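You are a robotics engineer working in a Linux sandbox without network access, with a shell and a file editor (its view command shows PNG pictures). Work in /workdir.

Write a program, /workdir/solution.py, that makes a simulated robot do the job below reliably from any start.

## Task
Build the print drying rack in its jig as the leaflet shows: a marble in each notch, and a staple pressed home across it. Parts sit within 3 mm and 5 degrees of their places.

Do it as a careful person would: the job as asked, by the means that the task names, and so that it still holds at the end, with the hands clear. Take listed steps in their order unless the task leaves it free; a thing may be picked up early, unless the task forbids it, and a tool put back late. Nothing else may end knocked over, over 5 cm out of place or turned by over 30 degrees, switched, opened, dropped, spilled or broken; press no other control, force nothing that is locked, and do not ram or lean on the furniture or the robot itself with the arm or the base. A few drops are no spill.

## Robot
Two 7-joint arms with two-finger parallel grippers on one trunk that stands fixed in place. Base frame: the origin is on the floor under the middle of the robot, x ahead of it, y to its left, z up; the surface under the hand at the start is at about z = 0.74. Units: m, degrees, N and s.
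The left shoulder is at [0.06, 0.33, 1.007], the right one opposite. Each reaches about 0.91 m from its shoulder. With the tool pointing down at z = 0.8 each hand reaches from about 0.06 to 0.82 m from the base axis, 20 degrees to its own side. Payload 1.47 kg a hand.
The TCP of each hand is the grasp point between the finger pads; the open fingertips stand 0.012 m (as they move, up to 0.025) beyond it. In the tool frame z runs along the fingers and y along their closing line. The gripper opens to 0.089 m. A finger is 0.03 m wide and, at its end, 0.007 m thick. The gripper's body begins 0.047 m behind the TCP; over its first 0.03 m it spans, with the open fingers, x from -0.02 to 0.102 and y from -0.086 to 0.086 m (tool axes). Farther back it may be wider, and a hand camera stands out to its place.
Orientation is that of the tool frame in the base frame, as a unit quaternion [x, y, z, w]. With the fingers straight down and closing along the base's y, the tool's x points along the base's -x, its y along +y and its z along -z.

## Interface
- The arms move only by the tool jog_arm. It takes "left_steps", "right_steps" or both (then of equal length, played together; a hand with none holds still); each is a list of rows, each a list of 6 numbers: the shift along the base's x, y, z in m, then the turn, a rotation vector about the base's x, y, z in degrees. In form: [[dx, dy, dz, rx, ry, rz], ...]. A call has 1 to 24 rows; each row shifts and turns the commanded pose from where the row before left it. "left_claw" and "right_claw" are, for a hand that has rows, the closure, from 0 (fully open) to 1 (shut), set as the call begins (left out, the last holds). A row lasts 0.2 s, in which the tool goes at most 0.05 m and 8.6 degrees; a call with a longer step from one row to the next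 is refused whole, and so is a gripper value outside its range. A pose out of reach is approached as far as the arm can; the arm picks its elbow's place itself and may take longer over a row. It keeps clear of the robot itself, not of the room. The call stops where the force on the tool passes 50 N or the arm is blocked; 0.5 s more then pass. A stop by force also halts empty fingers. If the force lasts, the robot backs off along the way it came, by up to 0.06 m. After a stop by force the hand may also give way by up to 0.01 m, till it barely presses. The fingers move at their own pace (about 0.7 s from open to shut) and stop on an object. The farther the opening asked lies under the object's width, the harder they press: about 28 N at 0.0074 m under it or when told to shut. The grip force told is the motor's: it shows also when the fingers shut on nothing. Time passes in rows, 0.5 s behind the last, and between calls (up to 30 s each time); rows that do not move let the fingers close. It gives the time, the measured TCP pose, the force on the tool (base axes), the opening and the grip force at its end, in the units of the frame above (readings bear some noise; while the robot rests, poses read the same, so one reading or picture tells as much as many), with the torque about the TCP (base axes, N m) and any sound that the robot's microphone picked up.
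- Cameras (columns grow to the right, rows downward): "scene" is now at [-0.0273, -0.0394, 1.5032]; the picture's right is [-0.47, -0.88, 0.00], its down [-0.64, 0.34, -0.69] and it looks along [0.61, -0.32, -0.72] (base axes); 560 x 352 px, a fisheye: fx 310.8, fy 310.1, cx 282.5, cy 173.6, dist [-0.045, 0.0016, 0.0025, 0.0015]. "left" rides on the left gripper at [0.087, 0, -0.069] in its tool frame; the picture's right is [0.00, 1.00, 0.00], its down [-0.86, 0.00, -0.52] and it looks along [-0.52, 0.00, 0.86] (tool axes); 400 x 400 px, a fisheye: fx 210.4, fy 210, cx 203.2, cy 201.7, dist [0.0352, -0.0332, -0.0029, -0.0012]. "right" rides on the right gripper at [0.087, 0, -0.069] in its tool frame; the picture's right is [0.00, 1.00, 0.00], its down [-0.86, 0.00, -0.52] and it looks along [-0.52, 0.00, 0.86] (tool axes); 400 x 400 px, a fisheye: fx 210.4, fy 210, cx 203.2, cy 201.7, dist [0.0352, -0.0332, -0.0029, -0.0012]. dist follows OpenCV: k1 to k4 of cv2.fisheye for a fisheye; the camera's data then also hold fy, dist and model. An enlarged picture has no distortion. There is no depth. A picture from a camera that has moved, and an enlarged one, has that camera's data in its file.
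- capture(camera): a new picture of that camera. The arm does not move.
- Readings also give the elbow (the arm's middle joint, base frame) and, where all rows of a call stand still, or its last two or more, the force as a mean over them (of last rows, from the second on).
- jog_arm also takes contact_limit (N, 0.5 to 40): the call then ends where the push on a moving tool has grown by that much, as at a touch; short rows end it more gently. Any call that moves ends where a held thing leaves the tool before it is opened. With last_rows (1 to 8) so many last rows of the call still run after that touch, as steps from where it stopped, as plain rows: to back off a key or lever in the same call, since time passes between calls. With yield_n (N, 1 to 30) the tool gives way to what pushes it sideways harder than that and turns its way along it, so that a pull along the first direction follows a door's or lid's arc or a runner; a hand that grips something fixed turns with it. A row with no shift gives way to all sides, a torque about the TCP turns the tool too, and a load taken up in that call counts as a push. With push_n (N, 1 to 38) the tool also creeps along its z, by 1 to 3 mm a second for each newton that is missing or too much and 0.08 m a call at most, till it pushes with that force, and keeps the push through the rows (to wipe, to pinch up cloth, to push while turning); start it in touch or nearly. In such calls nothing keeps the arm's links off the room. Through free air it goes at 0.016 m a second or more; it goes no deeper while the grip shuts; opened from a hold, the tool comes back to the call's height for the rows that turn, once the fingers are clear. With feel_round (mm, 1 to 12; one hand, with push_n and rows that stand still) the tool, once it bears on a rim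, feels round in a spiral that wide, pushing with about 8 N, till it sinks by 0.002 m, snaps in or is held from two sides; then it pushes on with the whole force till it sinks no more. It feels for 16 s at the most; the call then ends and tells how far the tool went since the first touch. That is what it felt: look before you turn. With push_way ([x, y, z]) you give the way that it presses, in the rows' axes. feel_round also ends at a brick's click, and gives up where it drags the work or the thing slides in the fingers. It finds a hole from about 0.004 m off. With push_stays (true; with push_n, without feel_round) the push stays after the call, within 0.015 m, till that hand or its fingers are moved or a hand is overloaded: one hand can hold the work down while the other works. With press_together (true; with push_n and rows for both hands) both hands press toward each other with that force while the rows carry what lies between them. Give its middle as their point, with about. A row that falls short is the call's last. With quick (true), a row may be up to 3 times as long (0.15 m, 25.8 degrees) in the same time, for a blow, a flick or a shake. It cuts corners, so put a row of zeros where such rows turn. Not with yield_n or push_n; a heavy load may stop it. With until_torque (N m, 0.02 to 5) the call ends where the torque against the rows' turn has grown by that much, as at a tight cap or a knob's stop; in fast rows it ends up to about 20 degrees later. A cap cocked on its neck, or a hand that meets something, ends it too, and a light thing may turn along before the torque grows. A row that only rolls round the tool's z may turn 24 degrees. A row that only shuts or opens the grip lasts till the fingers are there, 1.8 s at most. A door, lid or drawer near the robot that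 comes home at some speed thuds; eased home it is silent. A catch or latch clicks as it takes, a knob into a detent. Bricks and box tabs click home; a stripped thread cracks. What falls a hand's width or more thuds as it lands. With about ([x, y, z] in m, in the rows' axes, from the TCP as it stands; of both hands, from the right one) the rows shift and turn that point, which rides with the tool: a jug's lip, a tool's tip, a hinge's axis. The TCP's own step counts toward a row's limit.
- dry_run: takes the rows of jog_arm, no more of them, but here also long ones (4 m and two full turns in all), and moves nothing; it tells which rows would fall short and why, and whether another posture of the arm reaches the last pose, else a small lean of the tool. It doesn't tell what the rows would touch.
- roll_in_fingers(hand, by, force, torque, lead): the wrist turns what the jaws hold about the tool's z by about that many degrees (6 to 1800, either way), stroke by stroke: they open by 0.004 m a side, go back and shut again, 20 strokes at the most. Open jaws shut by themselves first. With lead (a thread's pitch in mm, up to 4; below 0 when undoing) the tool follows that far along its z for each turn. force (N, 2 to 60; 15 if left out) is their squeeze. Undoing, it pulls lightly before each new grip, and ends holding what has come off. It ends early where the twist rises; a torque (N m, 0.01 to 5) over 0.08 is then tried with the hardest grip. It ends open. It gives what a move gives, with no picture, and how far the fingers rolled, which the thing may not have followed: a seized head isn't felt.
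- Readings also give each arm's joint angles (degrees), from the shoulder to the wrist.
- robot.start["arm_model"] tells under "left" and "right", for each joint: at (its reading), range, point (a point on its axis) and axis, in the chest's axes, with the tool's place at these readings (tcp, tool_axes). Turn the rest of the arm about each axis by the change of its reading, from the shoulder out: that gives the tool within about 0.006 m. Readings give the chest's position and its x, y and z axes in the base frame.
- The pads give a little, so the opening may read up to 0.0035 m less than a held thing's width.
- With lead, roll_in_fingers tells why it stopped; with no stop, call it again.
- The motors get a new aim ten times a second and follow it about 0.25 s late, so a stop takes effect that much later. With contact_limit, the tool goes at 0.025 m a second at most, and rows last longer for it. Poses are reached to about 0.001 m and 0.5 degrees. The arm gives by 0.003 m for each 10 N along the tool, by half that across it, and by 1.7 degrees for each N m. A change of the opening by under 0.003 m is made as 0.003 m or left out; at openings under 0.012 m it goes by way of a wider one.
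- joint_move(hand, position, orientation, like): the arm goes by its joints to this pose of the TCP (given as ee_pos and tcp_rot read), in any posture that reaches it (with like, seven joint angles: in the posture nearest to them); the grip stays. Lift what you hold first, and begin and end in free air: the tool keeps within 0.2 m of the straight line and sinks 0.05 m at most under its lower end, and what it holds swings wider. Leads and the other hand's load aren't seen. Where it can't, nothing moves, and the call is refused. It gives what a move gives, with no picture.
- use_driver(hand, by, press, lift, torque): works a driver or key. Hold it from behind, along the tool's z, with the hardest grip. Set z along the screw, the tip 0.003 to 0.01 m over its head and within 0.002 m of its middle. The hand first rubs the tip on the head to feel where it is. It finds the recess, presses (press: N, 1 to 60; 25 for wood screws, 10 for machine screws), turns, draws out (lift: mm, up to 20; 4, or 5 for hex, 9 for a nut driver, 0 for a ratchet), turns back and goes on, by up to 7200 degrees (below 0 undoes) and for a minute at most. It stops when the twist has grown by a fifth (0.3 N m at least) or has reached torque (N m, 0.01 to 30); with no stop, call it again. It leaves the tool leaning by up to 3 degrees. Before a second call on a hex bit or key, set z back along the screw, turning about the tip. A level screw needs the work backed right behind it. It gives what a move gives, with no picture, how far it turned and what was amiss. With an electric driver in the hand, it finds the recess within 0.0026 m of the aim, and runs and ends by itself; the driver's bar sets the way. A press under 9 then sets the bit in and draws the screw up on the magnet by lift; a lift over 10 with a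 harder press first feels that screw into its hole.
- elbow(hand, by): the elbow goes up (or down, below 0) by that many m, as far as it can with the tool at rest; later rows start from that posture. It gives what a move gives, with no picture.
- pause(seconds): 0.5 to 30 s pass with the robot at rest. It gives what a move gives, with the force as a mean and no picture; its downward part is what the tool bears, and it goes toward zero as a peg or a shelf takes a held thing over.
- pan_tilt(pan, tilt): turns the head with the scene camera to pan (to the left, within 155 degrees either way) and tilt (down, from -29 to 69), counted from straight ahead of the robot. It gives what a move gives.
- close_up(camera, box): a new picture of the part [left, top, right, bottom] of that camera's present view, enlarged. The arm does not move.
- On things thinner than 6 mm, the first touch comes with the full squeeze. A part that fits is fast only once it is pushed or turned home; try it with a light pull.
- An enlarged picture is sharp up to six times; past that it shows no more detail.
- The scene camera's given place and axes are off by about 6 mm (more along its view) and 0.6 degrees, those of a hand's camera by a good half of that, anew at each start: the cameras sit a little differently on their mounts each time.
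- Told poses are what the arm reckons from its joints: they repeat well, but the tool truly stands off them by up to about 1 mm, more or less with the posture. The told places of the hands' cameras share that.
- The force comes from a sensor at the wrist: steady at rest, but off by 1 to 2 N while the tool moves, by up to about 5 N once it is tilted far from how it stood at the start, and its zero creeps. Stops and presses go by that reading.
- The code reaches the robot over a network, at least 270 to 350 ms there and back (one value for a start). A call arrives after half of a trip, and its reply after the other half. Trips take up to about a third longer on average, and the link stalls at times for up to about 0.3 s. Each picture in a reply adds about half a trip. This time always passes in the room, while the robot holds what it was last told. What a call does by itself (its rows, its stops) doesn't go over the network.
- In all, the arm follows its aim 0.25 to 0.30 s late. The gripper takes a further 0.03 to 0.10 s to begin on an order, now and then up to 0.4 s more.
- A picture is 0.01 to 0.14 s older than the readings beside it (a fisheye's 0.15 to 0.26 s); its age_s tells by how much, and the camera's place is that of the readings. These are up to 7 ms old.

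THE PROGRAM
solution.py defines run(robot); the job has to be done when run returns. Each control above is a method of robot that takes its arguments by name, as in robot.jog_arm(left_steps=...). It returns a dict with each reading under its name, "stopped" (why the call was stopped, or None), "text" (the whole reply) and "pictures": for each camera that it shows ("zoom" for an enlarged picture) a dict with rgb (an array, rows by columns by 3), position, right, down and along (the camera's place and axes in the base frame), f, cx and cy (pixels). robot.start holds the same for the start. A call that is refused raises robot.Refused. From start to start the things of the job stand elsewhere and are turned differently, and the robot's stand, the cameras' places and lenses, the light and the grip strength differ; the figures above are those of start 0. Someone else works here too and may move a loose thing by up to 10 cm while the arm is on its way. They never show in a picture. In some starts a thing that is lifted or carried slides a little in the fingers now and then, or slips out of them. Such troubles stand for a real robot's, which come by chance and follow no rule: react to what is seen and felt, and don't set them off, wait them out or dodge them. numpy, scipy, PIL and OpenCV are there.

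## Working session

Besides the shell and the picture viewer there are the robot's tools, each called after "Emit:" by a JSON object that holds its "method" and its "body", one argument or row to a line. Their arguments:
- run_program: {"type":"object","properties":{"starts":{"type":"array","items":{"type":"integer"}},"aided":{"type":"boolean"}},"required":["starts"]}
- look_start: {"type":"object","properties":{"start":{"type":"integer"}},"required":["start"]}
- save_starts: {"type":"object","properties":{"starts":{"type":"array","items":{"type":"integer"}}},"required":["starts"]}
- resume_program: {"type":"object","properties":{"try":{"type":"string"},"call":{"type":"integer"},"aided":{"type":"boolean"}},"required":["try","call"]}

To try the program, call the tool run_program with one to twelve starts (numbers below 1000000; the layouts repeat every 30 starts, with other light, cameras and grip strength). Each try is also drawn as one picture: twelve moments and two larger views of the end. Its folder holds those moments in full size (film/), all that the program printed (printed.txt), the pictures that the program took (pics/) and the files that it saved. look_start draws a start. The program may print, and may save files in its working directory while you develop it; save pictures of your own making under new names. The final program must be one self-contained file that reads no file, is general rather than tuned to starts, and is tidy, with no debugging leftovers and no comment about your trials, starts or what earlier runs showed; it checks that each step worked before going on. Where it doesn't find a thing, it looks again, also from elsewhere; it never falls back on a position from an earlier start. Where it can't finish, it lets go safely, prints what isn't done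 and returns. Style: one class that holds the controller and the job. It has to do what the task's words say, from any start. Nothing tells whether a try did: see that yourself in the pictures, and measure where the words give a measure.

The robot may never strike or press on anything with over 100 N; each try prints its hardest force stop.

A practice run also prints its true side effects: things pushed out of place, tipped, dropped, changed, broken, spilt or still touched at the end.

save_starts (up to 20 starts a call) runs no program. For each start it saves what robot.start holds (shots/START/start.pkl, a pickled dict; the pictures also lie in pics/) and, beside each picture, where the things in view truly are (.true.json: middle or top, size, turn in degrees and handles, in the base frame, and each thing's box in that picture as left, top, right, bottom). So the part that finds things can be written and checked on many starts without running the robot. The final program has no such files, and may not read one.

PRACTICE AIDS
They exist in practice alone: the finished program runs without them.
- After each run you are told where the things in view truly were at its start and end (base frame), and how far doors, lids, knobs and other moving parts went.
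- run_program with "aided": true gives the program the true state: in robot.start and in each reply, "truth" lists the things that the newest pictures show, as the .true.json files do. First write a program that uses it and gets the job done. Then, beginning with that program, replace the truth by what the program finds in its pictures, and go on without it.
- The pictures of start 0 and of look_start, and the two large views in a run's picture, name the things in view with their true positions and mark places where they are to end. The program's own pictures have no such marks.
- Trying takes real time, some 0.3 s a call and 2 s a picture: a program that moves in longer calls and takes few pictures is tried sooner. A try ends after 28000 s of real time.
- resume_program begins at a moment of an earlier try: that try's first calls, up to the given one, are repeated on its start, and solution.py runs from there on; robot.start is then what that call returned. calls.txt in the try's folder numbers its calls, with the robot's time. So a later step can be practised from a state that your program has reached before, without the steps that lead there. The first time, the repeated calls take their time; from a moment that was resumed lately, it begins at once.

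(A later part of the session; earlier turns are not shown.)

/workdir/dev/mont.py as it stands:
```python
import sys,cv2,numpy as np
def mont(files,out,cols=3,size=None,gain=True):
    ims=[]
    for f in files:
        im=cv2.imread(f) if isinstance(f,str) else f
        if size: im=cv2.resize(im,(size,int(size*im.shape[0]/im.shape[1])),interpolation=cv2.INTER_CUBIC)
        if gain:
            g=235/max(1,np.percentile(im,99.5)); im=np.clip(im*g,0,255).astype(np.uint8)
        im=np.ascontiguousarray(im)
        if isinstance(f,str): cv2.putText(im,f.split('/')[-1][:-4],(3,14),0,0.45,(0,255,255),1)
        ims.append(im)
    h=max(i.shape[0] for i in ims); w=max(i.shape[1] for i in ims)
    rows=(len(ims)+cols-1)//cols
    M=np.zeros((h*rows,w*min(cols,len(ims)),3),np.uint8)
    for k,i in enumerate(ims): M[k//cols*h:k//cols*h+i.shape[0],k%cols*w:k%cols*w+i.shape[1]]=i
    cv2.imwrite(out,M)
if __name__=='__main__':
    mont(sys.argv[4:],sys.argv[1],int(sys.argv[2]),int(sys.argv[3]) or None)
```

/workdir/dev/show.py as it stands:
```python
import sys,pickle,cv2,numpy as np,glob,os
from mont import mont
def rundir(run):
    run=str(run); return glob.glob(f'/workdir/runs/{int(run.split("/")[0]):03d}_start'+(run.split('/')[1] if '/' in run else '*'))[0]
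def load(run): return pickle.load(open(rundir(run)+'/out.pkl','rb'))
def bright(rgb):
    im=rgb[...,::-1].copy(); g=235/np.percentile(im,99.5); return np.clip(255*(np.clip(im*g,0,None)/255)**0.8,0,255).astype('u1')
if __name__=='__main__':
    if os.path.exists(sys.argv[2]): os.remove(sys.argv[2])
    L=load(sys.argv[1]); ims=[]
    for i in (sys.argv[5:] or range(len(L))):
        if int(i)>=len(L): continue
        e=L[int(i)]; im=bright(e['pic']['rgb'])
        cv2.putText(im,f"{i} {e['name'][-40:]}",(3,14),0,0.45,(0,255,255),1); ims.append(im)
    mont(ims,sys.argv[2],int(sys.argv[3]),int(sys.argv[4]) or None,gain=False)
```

```bash
cd /workdir/dev; sed -n 1,330p p/4_job.py
```

```text
    def first_views(self):
        """Pictures from one place after another, to look for the jig in."""
        for camera in ('right', 'scene'):
            yield self.view_of(self.robot.start['pictures'][camera])
        for y in (-300, -200, -100):
            self.slide(shift(450, y, TABLE + 300) @ pointing_down(180))
            yield self.look()

    def overviews(self):
        """Wide pictures of the whole station, each from another place."""
        for place, heading, lean in OVERVIEWS:
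            pose = self.jig @ shift(*place) @ pointing_down(heading, lean)
            if self.posture(pose) is not None:
                self.travel(pose)
                self.set_fingers(0)
                yield self.look()

    def see_marble(self, point, reach):
        """The centre of a marble that lies within reach of a point, or None."""
        view = self.look_at(point, reach + MARBLE_RADIUS + 5)
        marble = find_marble(view, point, reach)
        return None if marble is None else resting_place(view, marble, self.supports())

    def survey(self):
        """Find the rail and the marbles, from more places as long as one of them is missing."""
        plane, rail, self.marbles = self.jig @ shift(0, -20, 20), None, []
        for view in self.overviews():
            self.rail = rail = find_rail(view, self.jig) if rail is None else rail
            for spot in blue_spots(view, plane, (320, 280)):
                printed = apply(inv(self.leaflet), seen_on(view, spot, self.jig))[1] > 0
                counted = any(norm(seen_on(view, marble, plane) - spot) < 12 for marble in self.marbles)
                if not (printed or counted or len(self.marbles) == len(NOTCHES)):
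                    marble = self.see_marble(spot, 10)
                    self.marbles += [] if marble is None else [marble]
            if rail is not None and len(self.marbles) == len(NOTCHES):
                return
        require(rail is not None, 'the rail was not found')

    def see_notch(self, notch):
        """A picture from straight above a notch, and the frame midway between its holes."""
        holes = self.rail @ shift(notch, HOLE_LINE)
        self.travel(holes @ shift(-83, 0, 58) @ pointing_down(0))
        view = self.look_at(origin(holes), 34)
        holes, merit = fit_outline([view], NOTCH_RIM, holes, (4, 4, 0, 0, 0, 0))
        require(merit > 0.4, 'the notch is not where it should be')
        return view, holes

    # ------------------------------------------------------------ the station

    def park_left_hand(self):
        step = (np.array(LEFT_HAND_REST) / 1000 - self.reading['left_ee_pos']) / 12
        return not self.send('jog_arm', left_steps=[[*step.tolist(), 0, 0, 0]] * 12)['stopped']

    def find_jig(self):
        plane = shift(550, -250, TABLE + 15) @ turn(z=-90)
        for view in self.first_views():
            found, likeness = find_sketch(view, JIG_SKETCH, plane, (300, 300), range(-12, 13, 3))
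            if likeness > 0.4:
                return found @ shift(z=-15)
        raise RuntimeError('the jig was not found')

    def find_station(self):
        """Find the fixed things, and by the fingers and the jig how the hand's camera sits."""
        self.mount_error = np.eye(4)
        self.jig = self.find_jig()
        overview, tool, fingers = next(self.overviews()), self.tool, []
        self.jig = fit_outline([overview], JIG_OUTLINE, self.jig, (25, 25, 0, 0, 0, 5), 3)[0]
        self.leaflet = find_leaflet(overview, self.jig)
        for width in (80, 40):
            self.set_fingers(width)
            view = self.look_at(apply(tool, [(5, side * (width / 2 + 12), 15) for side in (-1, 1)]), 8)
            fingers.append(sight(view, finger_outline(width), tool, (12, 9, 12, 1.5, 1.5, 1.5), 0.9))
        views = [overview]
        for heading in (0, 180):
            self.travel(self.jig @ shift(0, -10, 100) @ pointing_down(heading))
            views.append(self.look())
        sights = [sight(view, JIG_OUTLINE, self.jig, (15, 15, 12, 2, 2, 2), 0.6) for view in views]
        self.mount_error, self.jig = solve_mount(fingers, tool, sights, self.jig)
        overview = self.view_of(overview)
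        self.leaflet = find_leaflet(overview, self.jig)
        self.staple_block = find_block(overview, STAPLE_BLOCK_OUTLINE, self.jig @ shift(-200, -30))
        self.dimple_block = find_block(overview, DIMPLE_BLOCK_OUTLINE, self.jig @ shift(200, -30))
        self.stocked = [self.staple_block @ shift(0, y, STAPLE_TOP - 1.5) for y in BLOCK_PLACES]
        return True

    # ------------------------------------------------------------ marbles

    def around(self, marble):
        """The obstacles other than a marble itself and what it lies on."""
        return [solid for solid in self.obstacles() if distance(marble - (0, 0, MARBLE_RADIUS), [solid]) > 2]

    def marble_grasp(self, marble):
        choices = []
        for lean, off_centre, depth in product((0, *range(-30, -11, 6), *range(12, 55, 6)), range(-9, 10, 3), (5, 3.5)):
            hand = pointing_down(0, lean) @ shift(-off_centre, 0, depth - fingertip(20))
            if apply(hand, hand_points(20))[:, 2].min() > 1 - MARBLE_RADIUS:
                cost = abs(lean) / 6 + abs(off_centre) / 2 + 2 * (5 - depth)
                choices += [(cost + abs(heading) / 180, moved_to(self.jig, marble) @ turn(z=heading) @ hand)
                            for heading in range(-180, 180, 15)]
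        return self.best_pose(choices, (20, 27), self.around(marble))

    def way_out(self, marble):
        """A short roll that takes a marble toward open ground."""
        ways = ring((0, 0, 0), 9, 24)[:, :3] @ self.jig[:3, :3].T
        paths = marble + ways[:, None] * np.arange(1, 9)[:, None]
        room = distance(paths, self.around(marble)) - MARBLE_RADIUS
        return ways[(np.cumprod(room > -2, axis=1) * np.minimum(room + 2, 15)).sum(axis=1).argmax()]

    def roll_marble(self, marble, way, headings):
        """Roll a marble some millimetres under the edge of the closed fingertips."""
        top = moved_to(self.jig, marble + (0, 0, MARBLE_RADIUS) - way / 2)
        choices = [(lean > 30, top @ pointing_down(heading, lean) @ shift(15 * np.sign(lean), 0, -fingertip(0)))
                   for heading in headings for lean in (30, -25, 45)]
        pose = self.best_pose(choices, (0,), self.around(marble), 4)
        require(pose is not None, 'the fingers cannot get at a marble')
        self.set_fingers(0)
        self.travel(shift(z=35) @ pose)
        require(self.slide(shift(z=4) @ pose, 20, touch=3), 'the fingers met something above a marble')
        require(not self.slide(shift(z=-4) @ pose, 4, touch=1.5), 'the fingers felt no marble')
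        self.jog([(0, 0, -1, 0, 0, 0), np.zeros(6)])
        count = int(2 * norm(way)) + 1
        self.jog([np.r_[2 * way / count, 0, 0, 0]] * count + [np.zeros(6)] * 3)
        self.jog([(0, 0, 0.5, 0, 0, 0)] * 10 + [(0, 0, 6, 0, 0, 0)] * 6)

    def take_marble(self, marble):
        """Pick a marble up; one that lies too hemmed in is first rolled into the open."""
        for _ in range(5):
            grasp = self.marble_grasp(marble)
            if grasp is None:
                self.roll_marble(marble, self.way_out(marble), range(0, 360, 30))
                return False
            self.set_fingers(27)
            self.travel(grasp @ shift(z=-HOVER))
            planned, marble = marble, self.see_marble(marble, 14)
            require(marble is not None, 'a marble is no longer where it was')
            self.marbles = [other for other in self.marbles if other is not planned] + [marble]
            if norm(marble - planned) < 2.5:
                grasp = shift(*(marble - planned)) @ grasp
                self.approach(grasp @ shift(z=1), 'a marble')
                self.set_fingers(10)
                self.slide(grasp @ shift(z=-HOVER))
                require(self.holds(2 * MARBLE_RADIUS), 'a marble did not stay in the fingers')
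                self.marbles.pop()
                return True
        raise RuntimeError('a marble does not lie still')

    def release_marble(self, point, heading):
        """Open the fingers with the marble's centre at a point."""
        held = np.array([0, 0, fingertip(20) - 5])
        hand = moved_to(self.jig, point) @ pointing_down(heading)
        self.travel(shift(z=25) @ hand @ shift(*-held))
        marble = find_marble(self.look_at(apply(self.tool, held), 26), apply(self.tool, held), 14)
        require(marble is not None and self.holds(2 * MARBLE_RADIUS), 'a marble slipped out of the fingers')
        goal = hand @ shift(*apply(inv(self.tool), marble) * (-1, 0, -1))
        goal = raised_to(goal, point[2] + held[2])
        self.slide(shift(z=5) @ goal, 25, touch=4)
        self.slide(goal, 10, touch=3)
        self.set_fingers(27)
        self.rise(30)

    def place_marble(self, notch):
        """Tells whether a marble lies in its place in a notch; if not, works toward that."""
        view, holes = self.see_notch(notch)
        place = holes @ shift(*MARBLE_PLACE - (0, HOLE_LINE, 0))
        marble = find_marble(view, origin(place), 14)
        if marble is not None:
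            way = origin(place) - seen_on(view, marble, place)
            if norm(way) > 1.8:
                self.roll_marble(marble=origin(place) - way, way=unit(way) * min(9, norm(way)), headings=(270, 90))
            return norm(way) <= 1.8
        self.survey()
        loose = [marble for marble in self.marbles if distance(marble, [(self.rail, RAIL, 0)]) > 0]
        require(loose, 'no loose marble was found')
        if self.take_marble(max(loose, key=lambda marble: distance(marble, self.around(marble)))):
            self.release_marble(apply(place, (0, 0, 18)), 0)
        return False

    # ------------------------------------------------------------ the rail

    def see_rail(self, guess, slack):
        rail, merit = fit_outline([self.look()], RAIL_OUTLINE, guess, slack)
        require(merit > 0.9, 'the rail is no longer where it was')
        return rail

    def take_rail(self):
        """Lift the rail, and tell its pose in the tool frame."""
        rail = self.rail
        choices = [(abs(x) / 15 + heading / 360, rail @ shift(x, 0, fingertip(RAIL_WIDTH) - 15) @ pointing_down(heading))
                   for x in (0, 15, -30, 35, -45, 50) for heading in (0, 180)]
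        grasp = self.best_pose(choices, (56, 68), [solid for solid in self.obstacles() if solid[0] is not rail])
        require(grasp is not None, 'the fingers cannot get at the rail')
        held = inv(grasp) @ rail
        self.set_fingers(68)
        self.travel(grasp @ shift(z=-HOVER))
        seen = self.see_rail(rail, (10, 10, 6, 6, 3, 6))
        require(norm(origin(seen) - origin(rail)) < 5, 'the rail is no longer where it was')
        self.approach(seen @ inv(held), 'the rail')
        self.set_fingers(0)
        require(self.holds(RAIL_WIDTH), 'the fingers did not close on the rail')
        self.rail = None
        self.slide(raised_to(seen, TABLE + RAIL_HEIGHT + 48) @ inv(held), 30)
        require(self.holds(RAIL_WIDTH), 'the rail slipped out of the fingers')
        return held

    def lower_rail(self, held, seat):
        """Carry the rail over its seat and lower it between the fences."""
        self.load = apply(held, box_points(RAIL, 20))
        self.travel(shift(z=35) @ seat @ inv(held))
        for _ in range(3):
            held = inv(self.tool) @ self.see_rail(self.tool @ held, (25, 3, 10, 5, 10, 5))
            self.slide(shift(z=16) @ seat @ inv(held), 25, touch=5)
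            self.slide(shift(z=-3) @ seat @ inv(held), 10, touch=10)
            require(self.holds(RAIL_WIDTH), 'the rail slipped out of the fingers')
            if origin(inv(seat) @ self.tool @ held)[2] < 4:
                break
            self.rise(20, 30)
        self.let_go()

    def seat_rail(self):
        """Tells whether the rail sits in the jig; if not, works toward that."""
        self.survey()
        seat = self.jig @ shift(z=PLATE_TOP + RAIL_HEIGHT)
        if norm(origin(self.rail) - origin(seat)) < 3 and norm(rotation_between(self.rail, seat)) < 3:
            self.rail = seat
            return True
        in_the_jig = [marble for marble in self.marbles if (np.abs(apply(inv(self.jig), marble)[:2]) < (135, 52)).all()]
        if not in_the_jig:
            self.lower_rail(self.take_rail(), seat)
        elif self.take_marble(max(in_the_jig, key=lambda marble: distance(marble, self.around(marble)))):
            dimples = apply(self.dimple_block, [(0, y, 24.5) for y in BLOCK_PLACES])
            self.release_marble(next(dimple for dimple in dimples if all(norm(dimple - marble) > 22 for marble in self.marbles)), 300)
        return False

    # ------------------------------------------------------------ staples

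    def see_staple(self, guess):
        """The pose of a staple that lies loose near a guess, seen from two sides, or None."""
        views, middle = [], apply(guess, (0, 0, -6))
        for heading in (0, 180, 270, 90):
            pose = moved_to(self.jig, middle) @ pointing_down(heading) @ shift(-30, 0, -85)
            if len(views) < 2 and self.best_pose([(0, pose)], (62,), self.obstacles(), 8) is not None:
                self.set_fingers(62)
                self.travel(pose)
                views.append(self.look_at(middle, 50))
        require(views, 'the camera cannot get near a stray staple')
        staple, merit = best_fit(fit_outline(views, STAPLE_OUTLINE, guess, slack, 12)
                                 for slack in ((15, 22, 15, 5, 12, 5), (15, 22, 18, 130, 25, 35)))
        return staple if merit > 0.5 and distance(origin(staple), self.staples()) > 3 else None

    def find_stray_staple(self, expected=None):
        for view in self.overviews():
            for guess in wire_shapes(view, self.jig, self.stocked + self.fitted):
                staple = self.see_staple(guess)
                if staple is not None:
                    return staple
        raise RuntimeError('a staple is lost')

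    def upright_grasp(self, staple, solids):
        """A grasp of a staple's ends with its legs pointing along the fingers, or None."""
        choices = [(abs(tilt) + yaw / 180, staple @ turn(z=yaw) @ turn(x=tilt) @ inv(STAPLE_IN_HAND))
                   for yaw in (0, 180) for tilt in (0, -10, 10)]
        return self.best_pose(choices, (51, 60), solids)

    def hang_staple(self, staple):
        """Lay a fallen staple across the dimple block, so that its legs swing down beside it."""
        bar = staple[:3, 0]
        slope = np.degrees(np.arcsin(bar[2])) if abs(bar[2]) > 0.08 else 0
        along = shift(*apply(staple, (0, 0, -8))) @ turn(z=np.degrees(np.arctan2(bar[1], bar[0]))) @ turn(y=-slope)
        choices = [(abs(lean) / 3 + abs(x) / 2, along @ pointing_down(heading, lean) @ shift(x, 0, -1 - fingertip(51)))
                   for heading in (90, 270) for lean in range(-40, 41, 10) for x in range(-16, 17, 4)]
        grasp = self.best_pose(choices, (51, 56), self.walls() + self.supports() + self.staples(), 0.8)
        require(grasp is not None, 'the fingers cannot get at a fallen staple')
        self.set_fingers(56)
        self.travel(grasp @ shift(z=-HOVER))
        self.approach(grasp @ shift(z=-1), 'a fallen staple')
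        self.slide(grasp @ shift(z=6), 5, touch=3)
        self.slide(self.tool @ shift(z=1.5))
        self.set_fingers(38)
        held = inv(self.tool) @ staple
        self.slide(grasp @ shift(z=-HOVER), 25)
        require(self.holds(STAPLE_WIDTH), 'a fallen staple did not stay in the fingers')
        rest = self.dimple_block @ shift(0, -55, 17)
        poses = [rest @ turn(x=-angle) @ turn(z=yaw) @ inv(held) for angle in range(50, 111, 10) for yaw in (0, 180)]
        goal = self.best_pose([(20 * abs(pose[2, 0]), pose) for pose in poses], (58,), self.walls() + self.supports())
        require(goal is not None, 'the hand cannot get to the dimple block')
        self.travel(shift(z=40) @ goal)
        self.slide(goal, 15, touch=2)
        self.set_fingers(58)
        self.rise(50)
        return self.see_staple(rest @ turn(x=-40))

    def take_stray_staple(self):
        """Pick up a staple that fell, and tell its pose in the tool frame."""
        staple = self.find_stray_staple()
        solids = self.walls() + self.supports() + self.staples()
        if self.upright_grasp(staple, solids) is None:
            staple = self.hang_staple(staple)
            require(staple is not None, 'a staple did not stay on the dimple block')
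        grasp = self.upright_grasp(staple, solids)
        require(grasp is not None, 'the fingers cannot get at a staple')
        self.set_fingers(60)
        self.travel(grasp @ shift(z=-HOVER))
        return self.grip_staple(grasp, staple)

    def take_staple(self):
        """Draw the next staple out of its block, and tell its pose in the tool frame."""
        staple = self.stocked[0]
        grasp = self.upright_grasp(staple, self.walls())
        require(grasp is not None, 'the fingers cannot get at a staple')
        self.set_fingers(62)
        self.travel(grasp @ shift(z=-40))
        view = self.look_at(apply(staple, [(-33, 0, 0), (33, 0, 0)]), 12)
        seen, merit = fit_outline([view], STAPLE_OUTLINE[STAPLE_OUTLINE[:, 2] > -7], staple, (5, 5, 0, 0, 0, 0))
        if merit < 0.42:
            self.stocked.pop(0)
            raise RuntimeError('a staple is no longer in its block')
        held = self.grip_staple(seen @ inv(staple) @ grasp, seen)
        self.stocked.pop(0)
        return held

    def grip_staple(self, grasp, staple):
        self.approach(grasp, 'a staple')
        self.set_fingers(35)
        self.slide(shift(z=20) @ grasp, 20)
        self.slide(shift(z=45) @ grasp)
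        require(self.holds(STAPLE_WIDTH), 'a staple did not stay in the fingers')
        return inv(grasp) @ staple

    def aim_staple(self, holes, held):
        """Hold the staple square above its holes; tells them and its pose in the hand as seen."""
```

```bash
cd /workdir/dev; sed -n 331,800p p/4_job.py; cat mk.sh; cat rec.py
```

```text
        for _ in range(4):
            view = self.look_at(apply(holes, [(x, 0, z) for x in (-27, 27) for z in (0, LEG_LENGTH + 20)]), 8)
            fits = [fit_outline([view], STAPLE_OUTLINE, self.tool @ held, slack, 90)
                    for slack in ((2, 4, 3, 0.5, 0.5, 24), (2, 7, 6, 20, 3, 24))]
            staple, merit = fits[int(fits[1][1] > 1.08 * fits[0][1])]
            require(merit > 0.55 and self.holds(STAPLE_WIDTH), 'a staple does not sit right in the fingers')
            held = inv(self.tool) @ staple
            seen = fit_outline([view], NOTCH_RIM, holes, (3, 3, 0, 0, 0, 0))[0]
            if norm(rotation_between(staple, seen)) < 4:
                break
            self.slide(seen @ shift(z=LEG_LENGTH + 20) @ inv(held))
        return seen, held

    def insert_staple(self, holes, held):
        """Put the held staple's legs into their holes, trying close by if they meet wood."""
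        above = shift(z=LEG_LENGTH + 20) @ inv(held)
        hover = self.best_pose([(0, holes @ above), (1, holes @ turn(z=180) @ above)], (51,), self.walls(), 6)
        require(hover is not None, 'the hand cannot get over a notch')
        self.travel(hover)
        holes = hover @ inv(above)
        for x, y in ((0, 0), (0, 0), (0, 1), (0, -1), (1, 0), (-1, 0), (0, 2), (0, -2)):
            seen, held = self.aim_staple(holes, held)
            entry = seen @ shift(x, y, LEG_LENGTH) @ inv(held)
            self.slide(shift(z=5) @ entry, 25, touch=3)
            self.slide(shift(z=2) @ entry, 8, touch=3)
            self.slide(shift(z=-10) @ entry, 8, touch=4)
            if self.tool[2, 3] < entry[2, 3] - 7:
                self.set_fingers(60)
                self.rise(30)
                return
            self.slide(shift(z=20) @ entry, 25)
        raise RuntimeError('a staple does not go into its holes')

    def press_staple(self, holes):
        """Press on the bar with the closed fingers, harder step by step, until it snaps home."""
        pose = holes @ shift(z=3 + fingertip(0)) @ pointing_down(0)
        self.set_fingers(0)
        self.slide(shift(z=22) @ pose)
        snaps, free, pushed = self.snaps, self.force, np.zeros(3)
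        self.slide(shift(z=-2) @ pose, 8, touch=3)
        require(self.tool[2, 3] < pose[2, 3] + 13, 'a staple stands on the rail and not in it')
        while self.snaps == snaps and (self.force - free)[2] < 42 and pushed[2] > -50:
            step = np.r_[0.3 * (self.force - free)[:2], -2]
            pushed += step
            self.jog([np.r_[step, 0, 0, 0], np.zeros(6)])
        self.jog([np.r_[-pushed / 6, 0, 0, 0]] * 6 + [(0, 0, 4, 0, 0, 0)] * 7)
        require(self.snaps > snaps, 'a staple did not snap home')

    def fit_staple(self, notch):
        """Tells whether a staple is pressed home across a notch; if not, works toward that."""
        view, holes = self.see_notch(notch)
        if fit_outline([view], BAR_OUTLINE, holes @ shift(z=5), (0, 1.5, 4, 0, 0, 1.5))[1] > 0.8:
            self.press_staple(holes)
            self.fitted.append(holes @ shift(z=1.5))
            return True
        astray = len(self.stocked + self.fitted) < len(NOTCHES)
        if astray or self.place_marble(notch):
            held = self.take_stray_staple() if astray else self.take_staple()
            try:
                self.insert_staple(self.rail @ shift(notch, HOLE_LINE), held)
            except RuntimeError:
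                self.travel(moved_to(self.tool, apply(self.jig, (0, -120, 80))))
                raise
        return False

    # ------------------------------------------------------------ the job

    def persist(self, step, *arguments):
        """Repeat a step until it tells that its aim is met, starting it anew after a setback."""
        setbacks = 0
        for _ in range(ATTEMPTS):
            try:
                if step(*arguments):
                    return
            except RuntimeError:
                setbacks += 1
                if setbacks == SETBACKS:
                    raise
                self.let_go()
        raise RuntimeError('a step took too many attempts')

    def build(self):
        sides = dict(zip(NOTCHES, ('right', 'middle', 'left')))
        steps = [('clearing the left hand', self.park_left_hand), ('finding the jig', self.find_station),
                 ('the rail in the jig', self.seat_rail)]
        steps += [(f'the {side} marble', self.place_marble, notch) for notch, side in sides.items()]
        steps += [(f'the {side} staple', self.fit_staple, notch) for notch, side in sides.items()]
        try:
            while steps:
                self.persist(*steps[0][1:])
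                steps.pop(0)
        except (RuntimeError, self.robot.Refused) as trouble:
            print(f'Stopped, as {trouble}. Not done: {", ".join(step[0] for step in steps)}.')
            self.let_go()
        self.rise(80)


def run(robot):
    RackBuilder(robot).build()
cd /workdir; cat dev/p/1_*.py dev/p/2_*.py dev/p/2b_*.py dev/p/3_*.py dev/p/4_*.py "$@" > solution.py; python -c "import solution"


# ======== practice harness (not part of the program) ========
import pickle, sys, traceback
np.set_printoptions(precision=1, suppress=True, linewidth=200)
class Rec:
    def __init__(s, robot):
        s.r = robot; s.start = dict(robot.start)
        if 'dist' not in s.start.get('pictures', {}).get('right', {}) or 'right_ee_pos' not in s.start:
            s.start.update(robot.jog_arm(right_steps=[[0] * 6])); s.start['pictures'] = robot.capture(camera='right')['pictures']
        pass; s.Refused = robot.Refused; s.log = []; s.calls = []
        s.state = {k: v for k, v in s.start.items() if k not in ('pictures', 'text', 'truth')}
        s.truth = robot.start.get('truth'); s.n = 0; s.b = None
    def things(s, w):
        T = s.truth or []
        T = T if isinstance(T, list) else T['things']
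        return [(np.array(t['centre']) * 1e3, t['yaw'], t['tilt']) for t in T if w in t['name']]
    def __getattr__(s, name):
        f = getattr(s.r, name)
        def call(**k):
            who = '>'.join(x.name for x in traceback.extract_stack() if x.name in dir(RackBuilder) + dir(type(s.b)) and x.name not in ('send', 'jog', 'build', 'persist'))
            try: r = f(**k)
            except s.r.Refused as e:
                print('REFUSED', who, e); raise
            s.n += 1
            s.state.update({k: v for k, v in r.items() if k not in ('pictures', 'text', 'truth')})
            if r.get('truth') is not None: s.truth = r['truth']
            extra = [l for l in r['text'].split('\n') if l.startswith('heard')]
            s.calls.append(dict(n=s.n, name=name, who=who, args=k, state=dict(s.state), truth=r.get('truth')))
            if r.get('pictures'):
                p = r['pictures'].get('zoom') or r['pictures'][k['camera']]
                s.log.append(dict(name=who, n=s.n, cam=k['camera'], pic=p, state=dict(s.state), truth=r.get('truth'),
                                  vars={a: np.copy(getattr(s.b, a)) for a in ('mount_error', 'jig', 'rail', 'leaflet', 'staple_block', 'dimple_block', 'marbles', 'camera')}))
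                print(f'#{s.n} pic{len(s.log) - 1}', who)
            else:
                print(f'#{s.n} t{r["t"]}', who, np.array(r['right_ee_pos']) * 1e3, 'F', np.array(r['right_wrist_force']), 'w', round(r['right_width'] * 1e3, 1), r['right_grip_force'],
                      ('STOP ' + r['stopped'][:110]) if r['stopped'] else '', *extra)
            return r
        return call
_fit, _req = fit_outline, require
def fit_outline(views, outline, guess, slack, crowd=1):
    p, m = _fit(views, outline, guess, slack, crowd); d = inv(guess) @ p
    who = [x.name for x in traceback.extract_stack() if x.name[0] != '<'][-2]
    print('  FIT', who, len(outline), round(float(m), 2), origin(d), rotation_between(np.eye(4), d), 'at', origin(p))
    if REC.log: REC.log[-1].setdefault('fits', []).append((who, outline, p, m))
    return p, m
def require(c, t):
    if not c: print('SETBACK', t)
    _req(c, t)
def run(robot):
    global REC
    REC = r = Rec(robot); out = sys.stdout; sys.stdout = open('log.txt', 'w')
    try:
        r.b = globals().get('Aided', RackBuilder)(r); r.b.build()
    except Exception:
        print(traceback.format_exc())
    finally:
        sys.stdout.close(); sys.stdout = out
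        L = open('log.txt').read().split('\n'); print(r.n, r.state['t'], *[l[8:] for l in L if l.startswith(('SETBACK', 'Stopped')) or 'Error' in l][-12:], sep=';')
        pickle.dump(r.log, open('out.pkl', 'wb')); pickle.dump(r.calls, open('calls.pkl', 'wb'))
```

```bash
cd /workdir/dev; cat > stub.py <<'EOF'


def wire_shapes(view, jig, known):
    return []
EOF
bash mk.sh dev/stub.py dev/rec.py; tail -3 ../solution.py; cat lab.py | head -60; ls
```

```text
        sys.stdout.close(); sys.stdout = out
        L = open('log.txt').read().split('\n'); print(r.n, r.state['t'], *[l[8:] for l in L if l.startswith(('SETBACK', 'Stopped')) or 'Error' in l][-12:], sep=';')
        pickle.dump(r.log, open('out.pkl', 'wb')); pickle.dump(r.calls, open('calls.pkl', 'wb'))
import glob,time,pickle,sys,os
for f in sorted(glob.glob('/workdir/dev/p/*.py')): 
    if not os.path.basename(f).startswith(('1','2')): continue
    exec(compile(open(f).read(),f,'exec'))
from show import load,bright,rundir
from mont import mont
np.set_printoptions(precision=2,suppress=True,linewidth=200)
RUNS=['8/0','8/7']+['9/%d'%i for i in (31,35,36,38,41,42,43,49)]
def tool_of(e):
    p=shift(*(1000*np.array(e['state']['right_ee_pos']))); p[:3,:3]=Rotation.from_quat(e['state']['right_tcp_rot']).as_matrix(); return p
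def view_of(e,M=None): return dict(e['pic'],pose=told_pose(e['pic'])@(e['vars']['mount_error'] if M is None else M))
def things(e,w): return [(np.array(t['centre'])*1e3,t['yaw'],t['tilt']) for t in (e['truth'] or []) if w in t['name']]
def six(p): return np.r_[origin(p),rotation_between(np.eye(4),p)]
def draw(v,items,label='',k=2):
    im=cv2.resize(bright(v['rgb']),None,fx=k,fy=k,interpolation=cv2.INTER_CUBIC)
    for o,p in items:
        for q in outline_pixels(v,o,p[None])[0][0]:
            if np.abs(q).max()<2000: cv2.circle(im,tuple((((q+.5)*k-.5)*16).round().astype(int).tolist()),20,(0,0,255),-1,cv2.LINE_AA,4)
    cv2.putText(im,label,(3,14*k),0,.45*k,(0,255,255),k); return im
def out(ims,cols=4,size=450):
    mont(ims,'/workdir/dev/c.png',cols,size,gain=False)
CAL.pkl
J.pkl
arm.py
b.png
ba.py
ba2.py
base.py
base2.py
c.png
cover.py
cover.txt
e1.py
e2.py
e3.py
e4.py
e5.py
e6.py
e7.py
ed.py
fits.py
jigs.py
kin.py
lab.py
m0.png
m12.png
m18.png
m24.png
m4.npy
m6.png
mk.sh
mkdrop.py
mont.py
p
p_v1
plan.py
pr.sh
rec.py
show.py
slips.py
st.py
stub.py
sum.sh
t1.py
t10.py
t11.py
t12.py
t13.py
t14.py
t15.py
t16.py
t17.py
t18.py
t19.py
t2.py
t20.py
t21.py
t3.py
t4.py
t5.py
t6.py
t7.py
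t8.py
t9.py
truth.py
v.py
vars.py
vs.py
```

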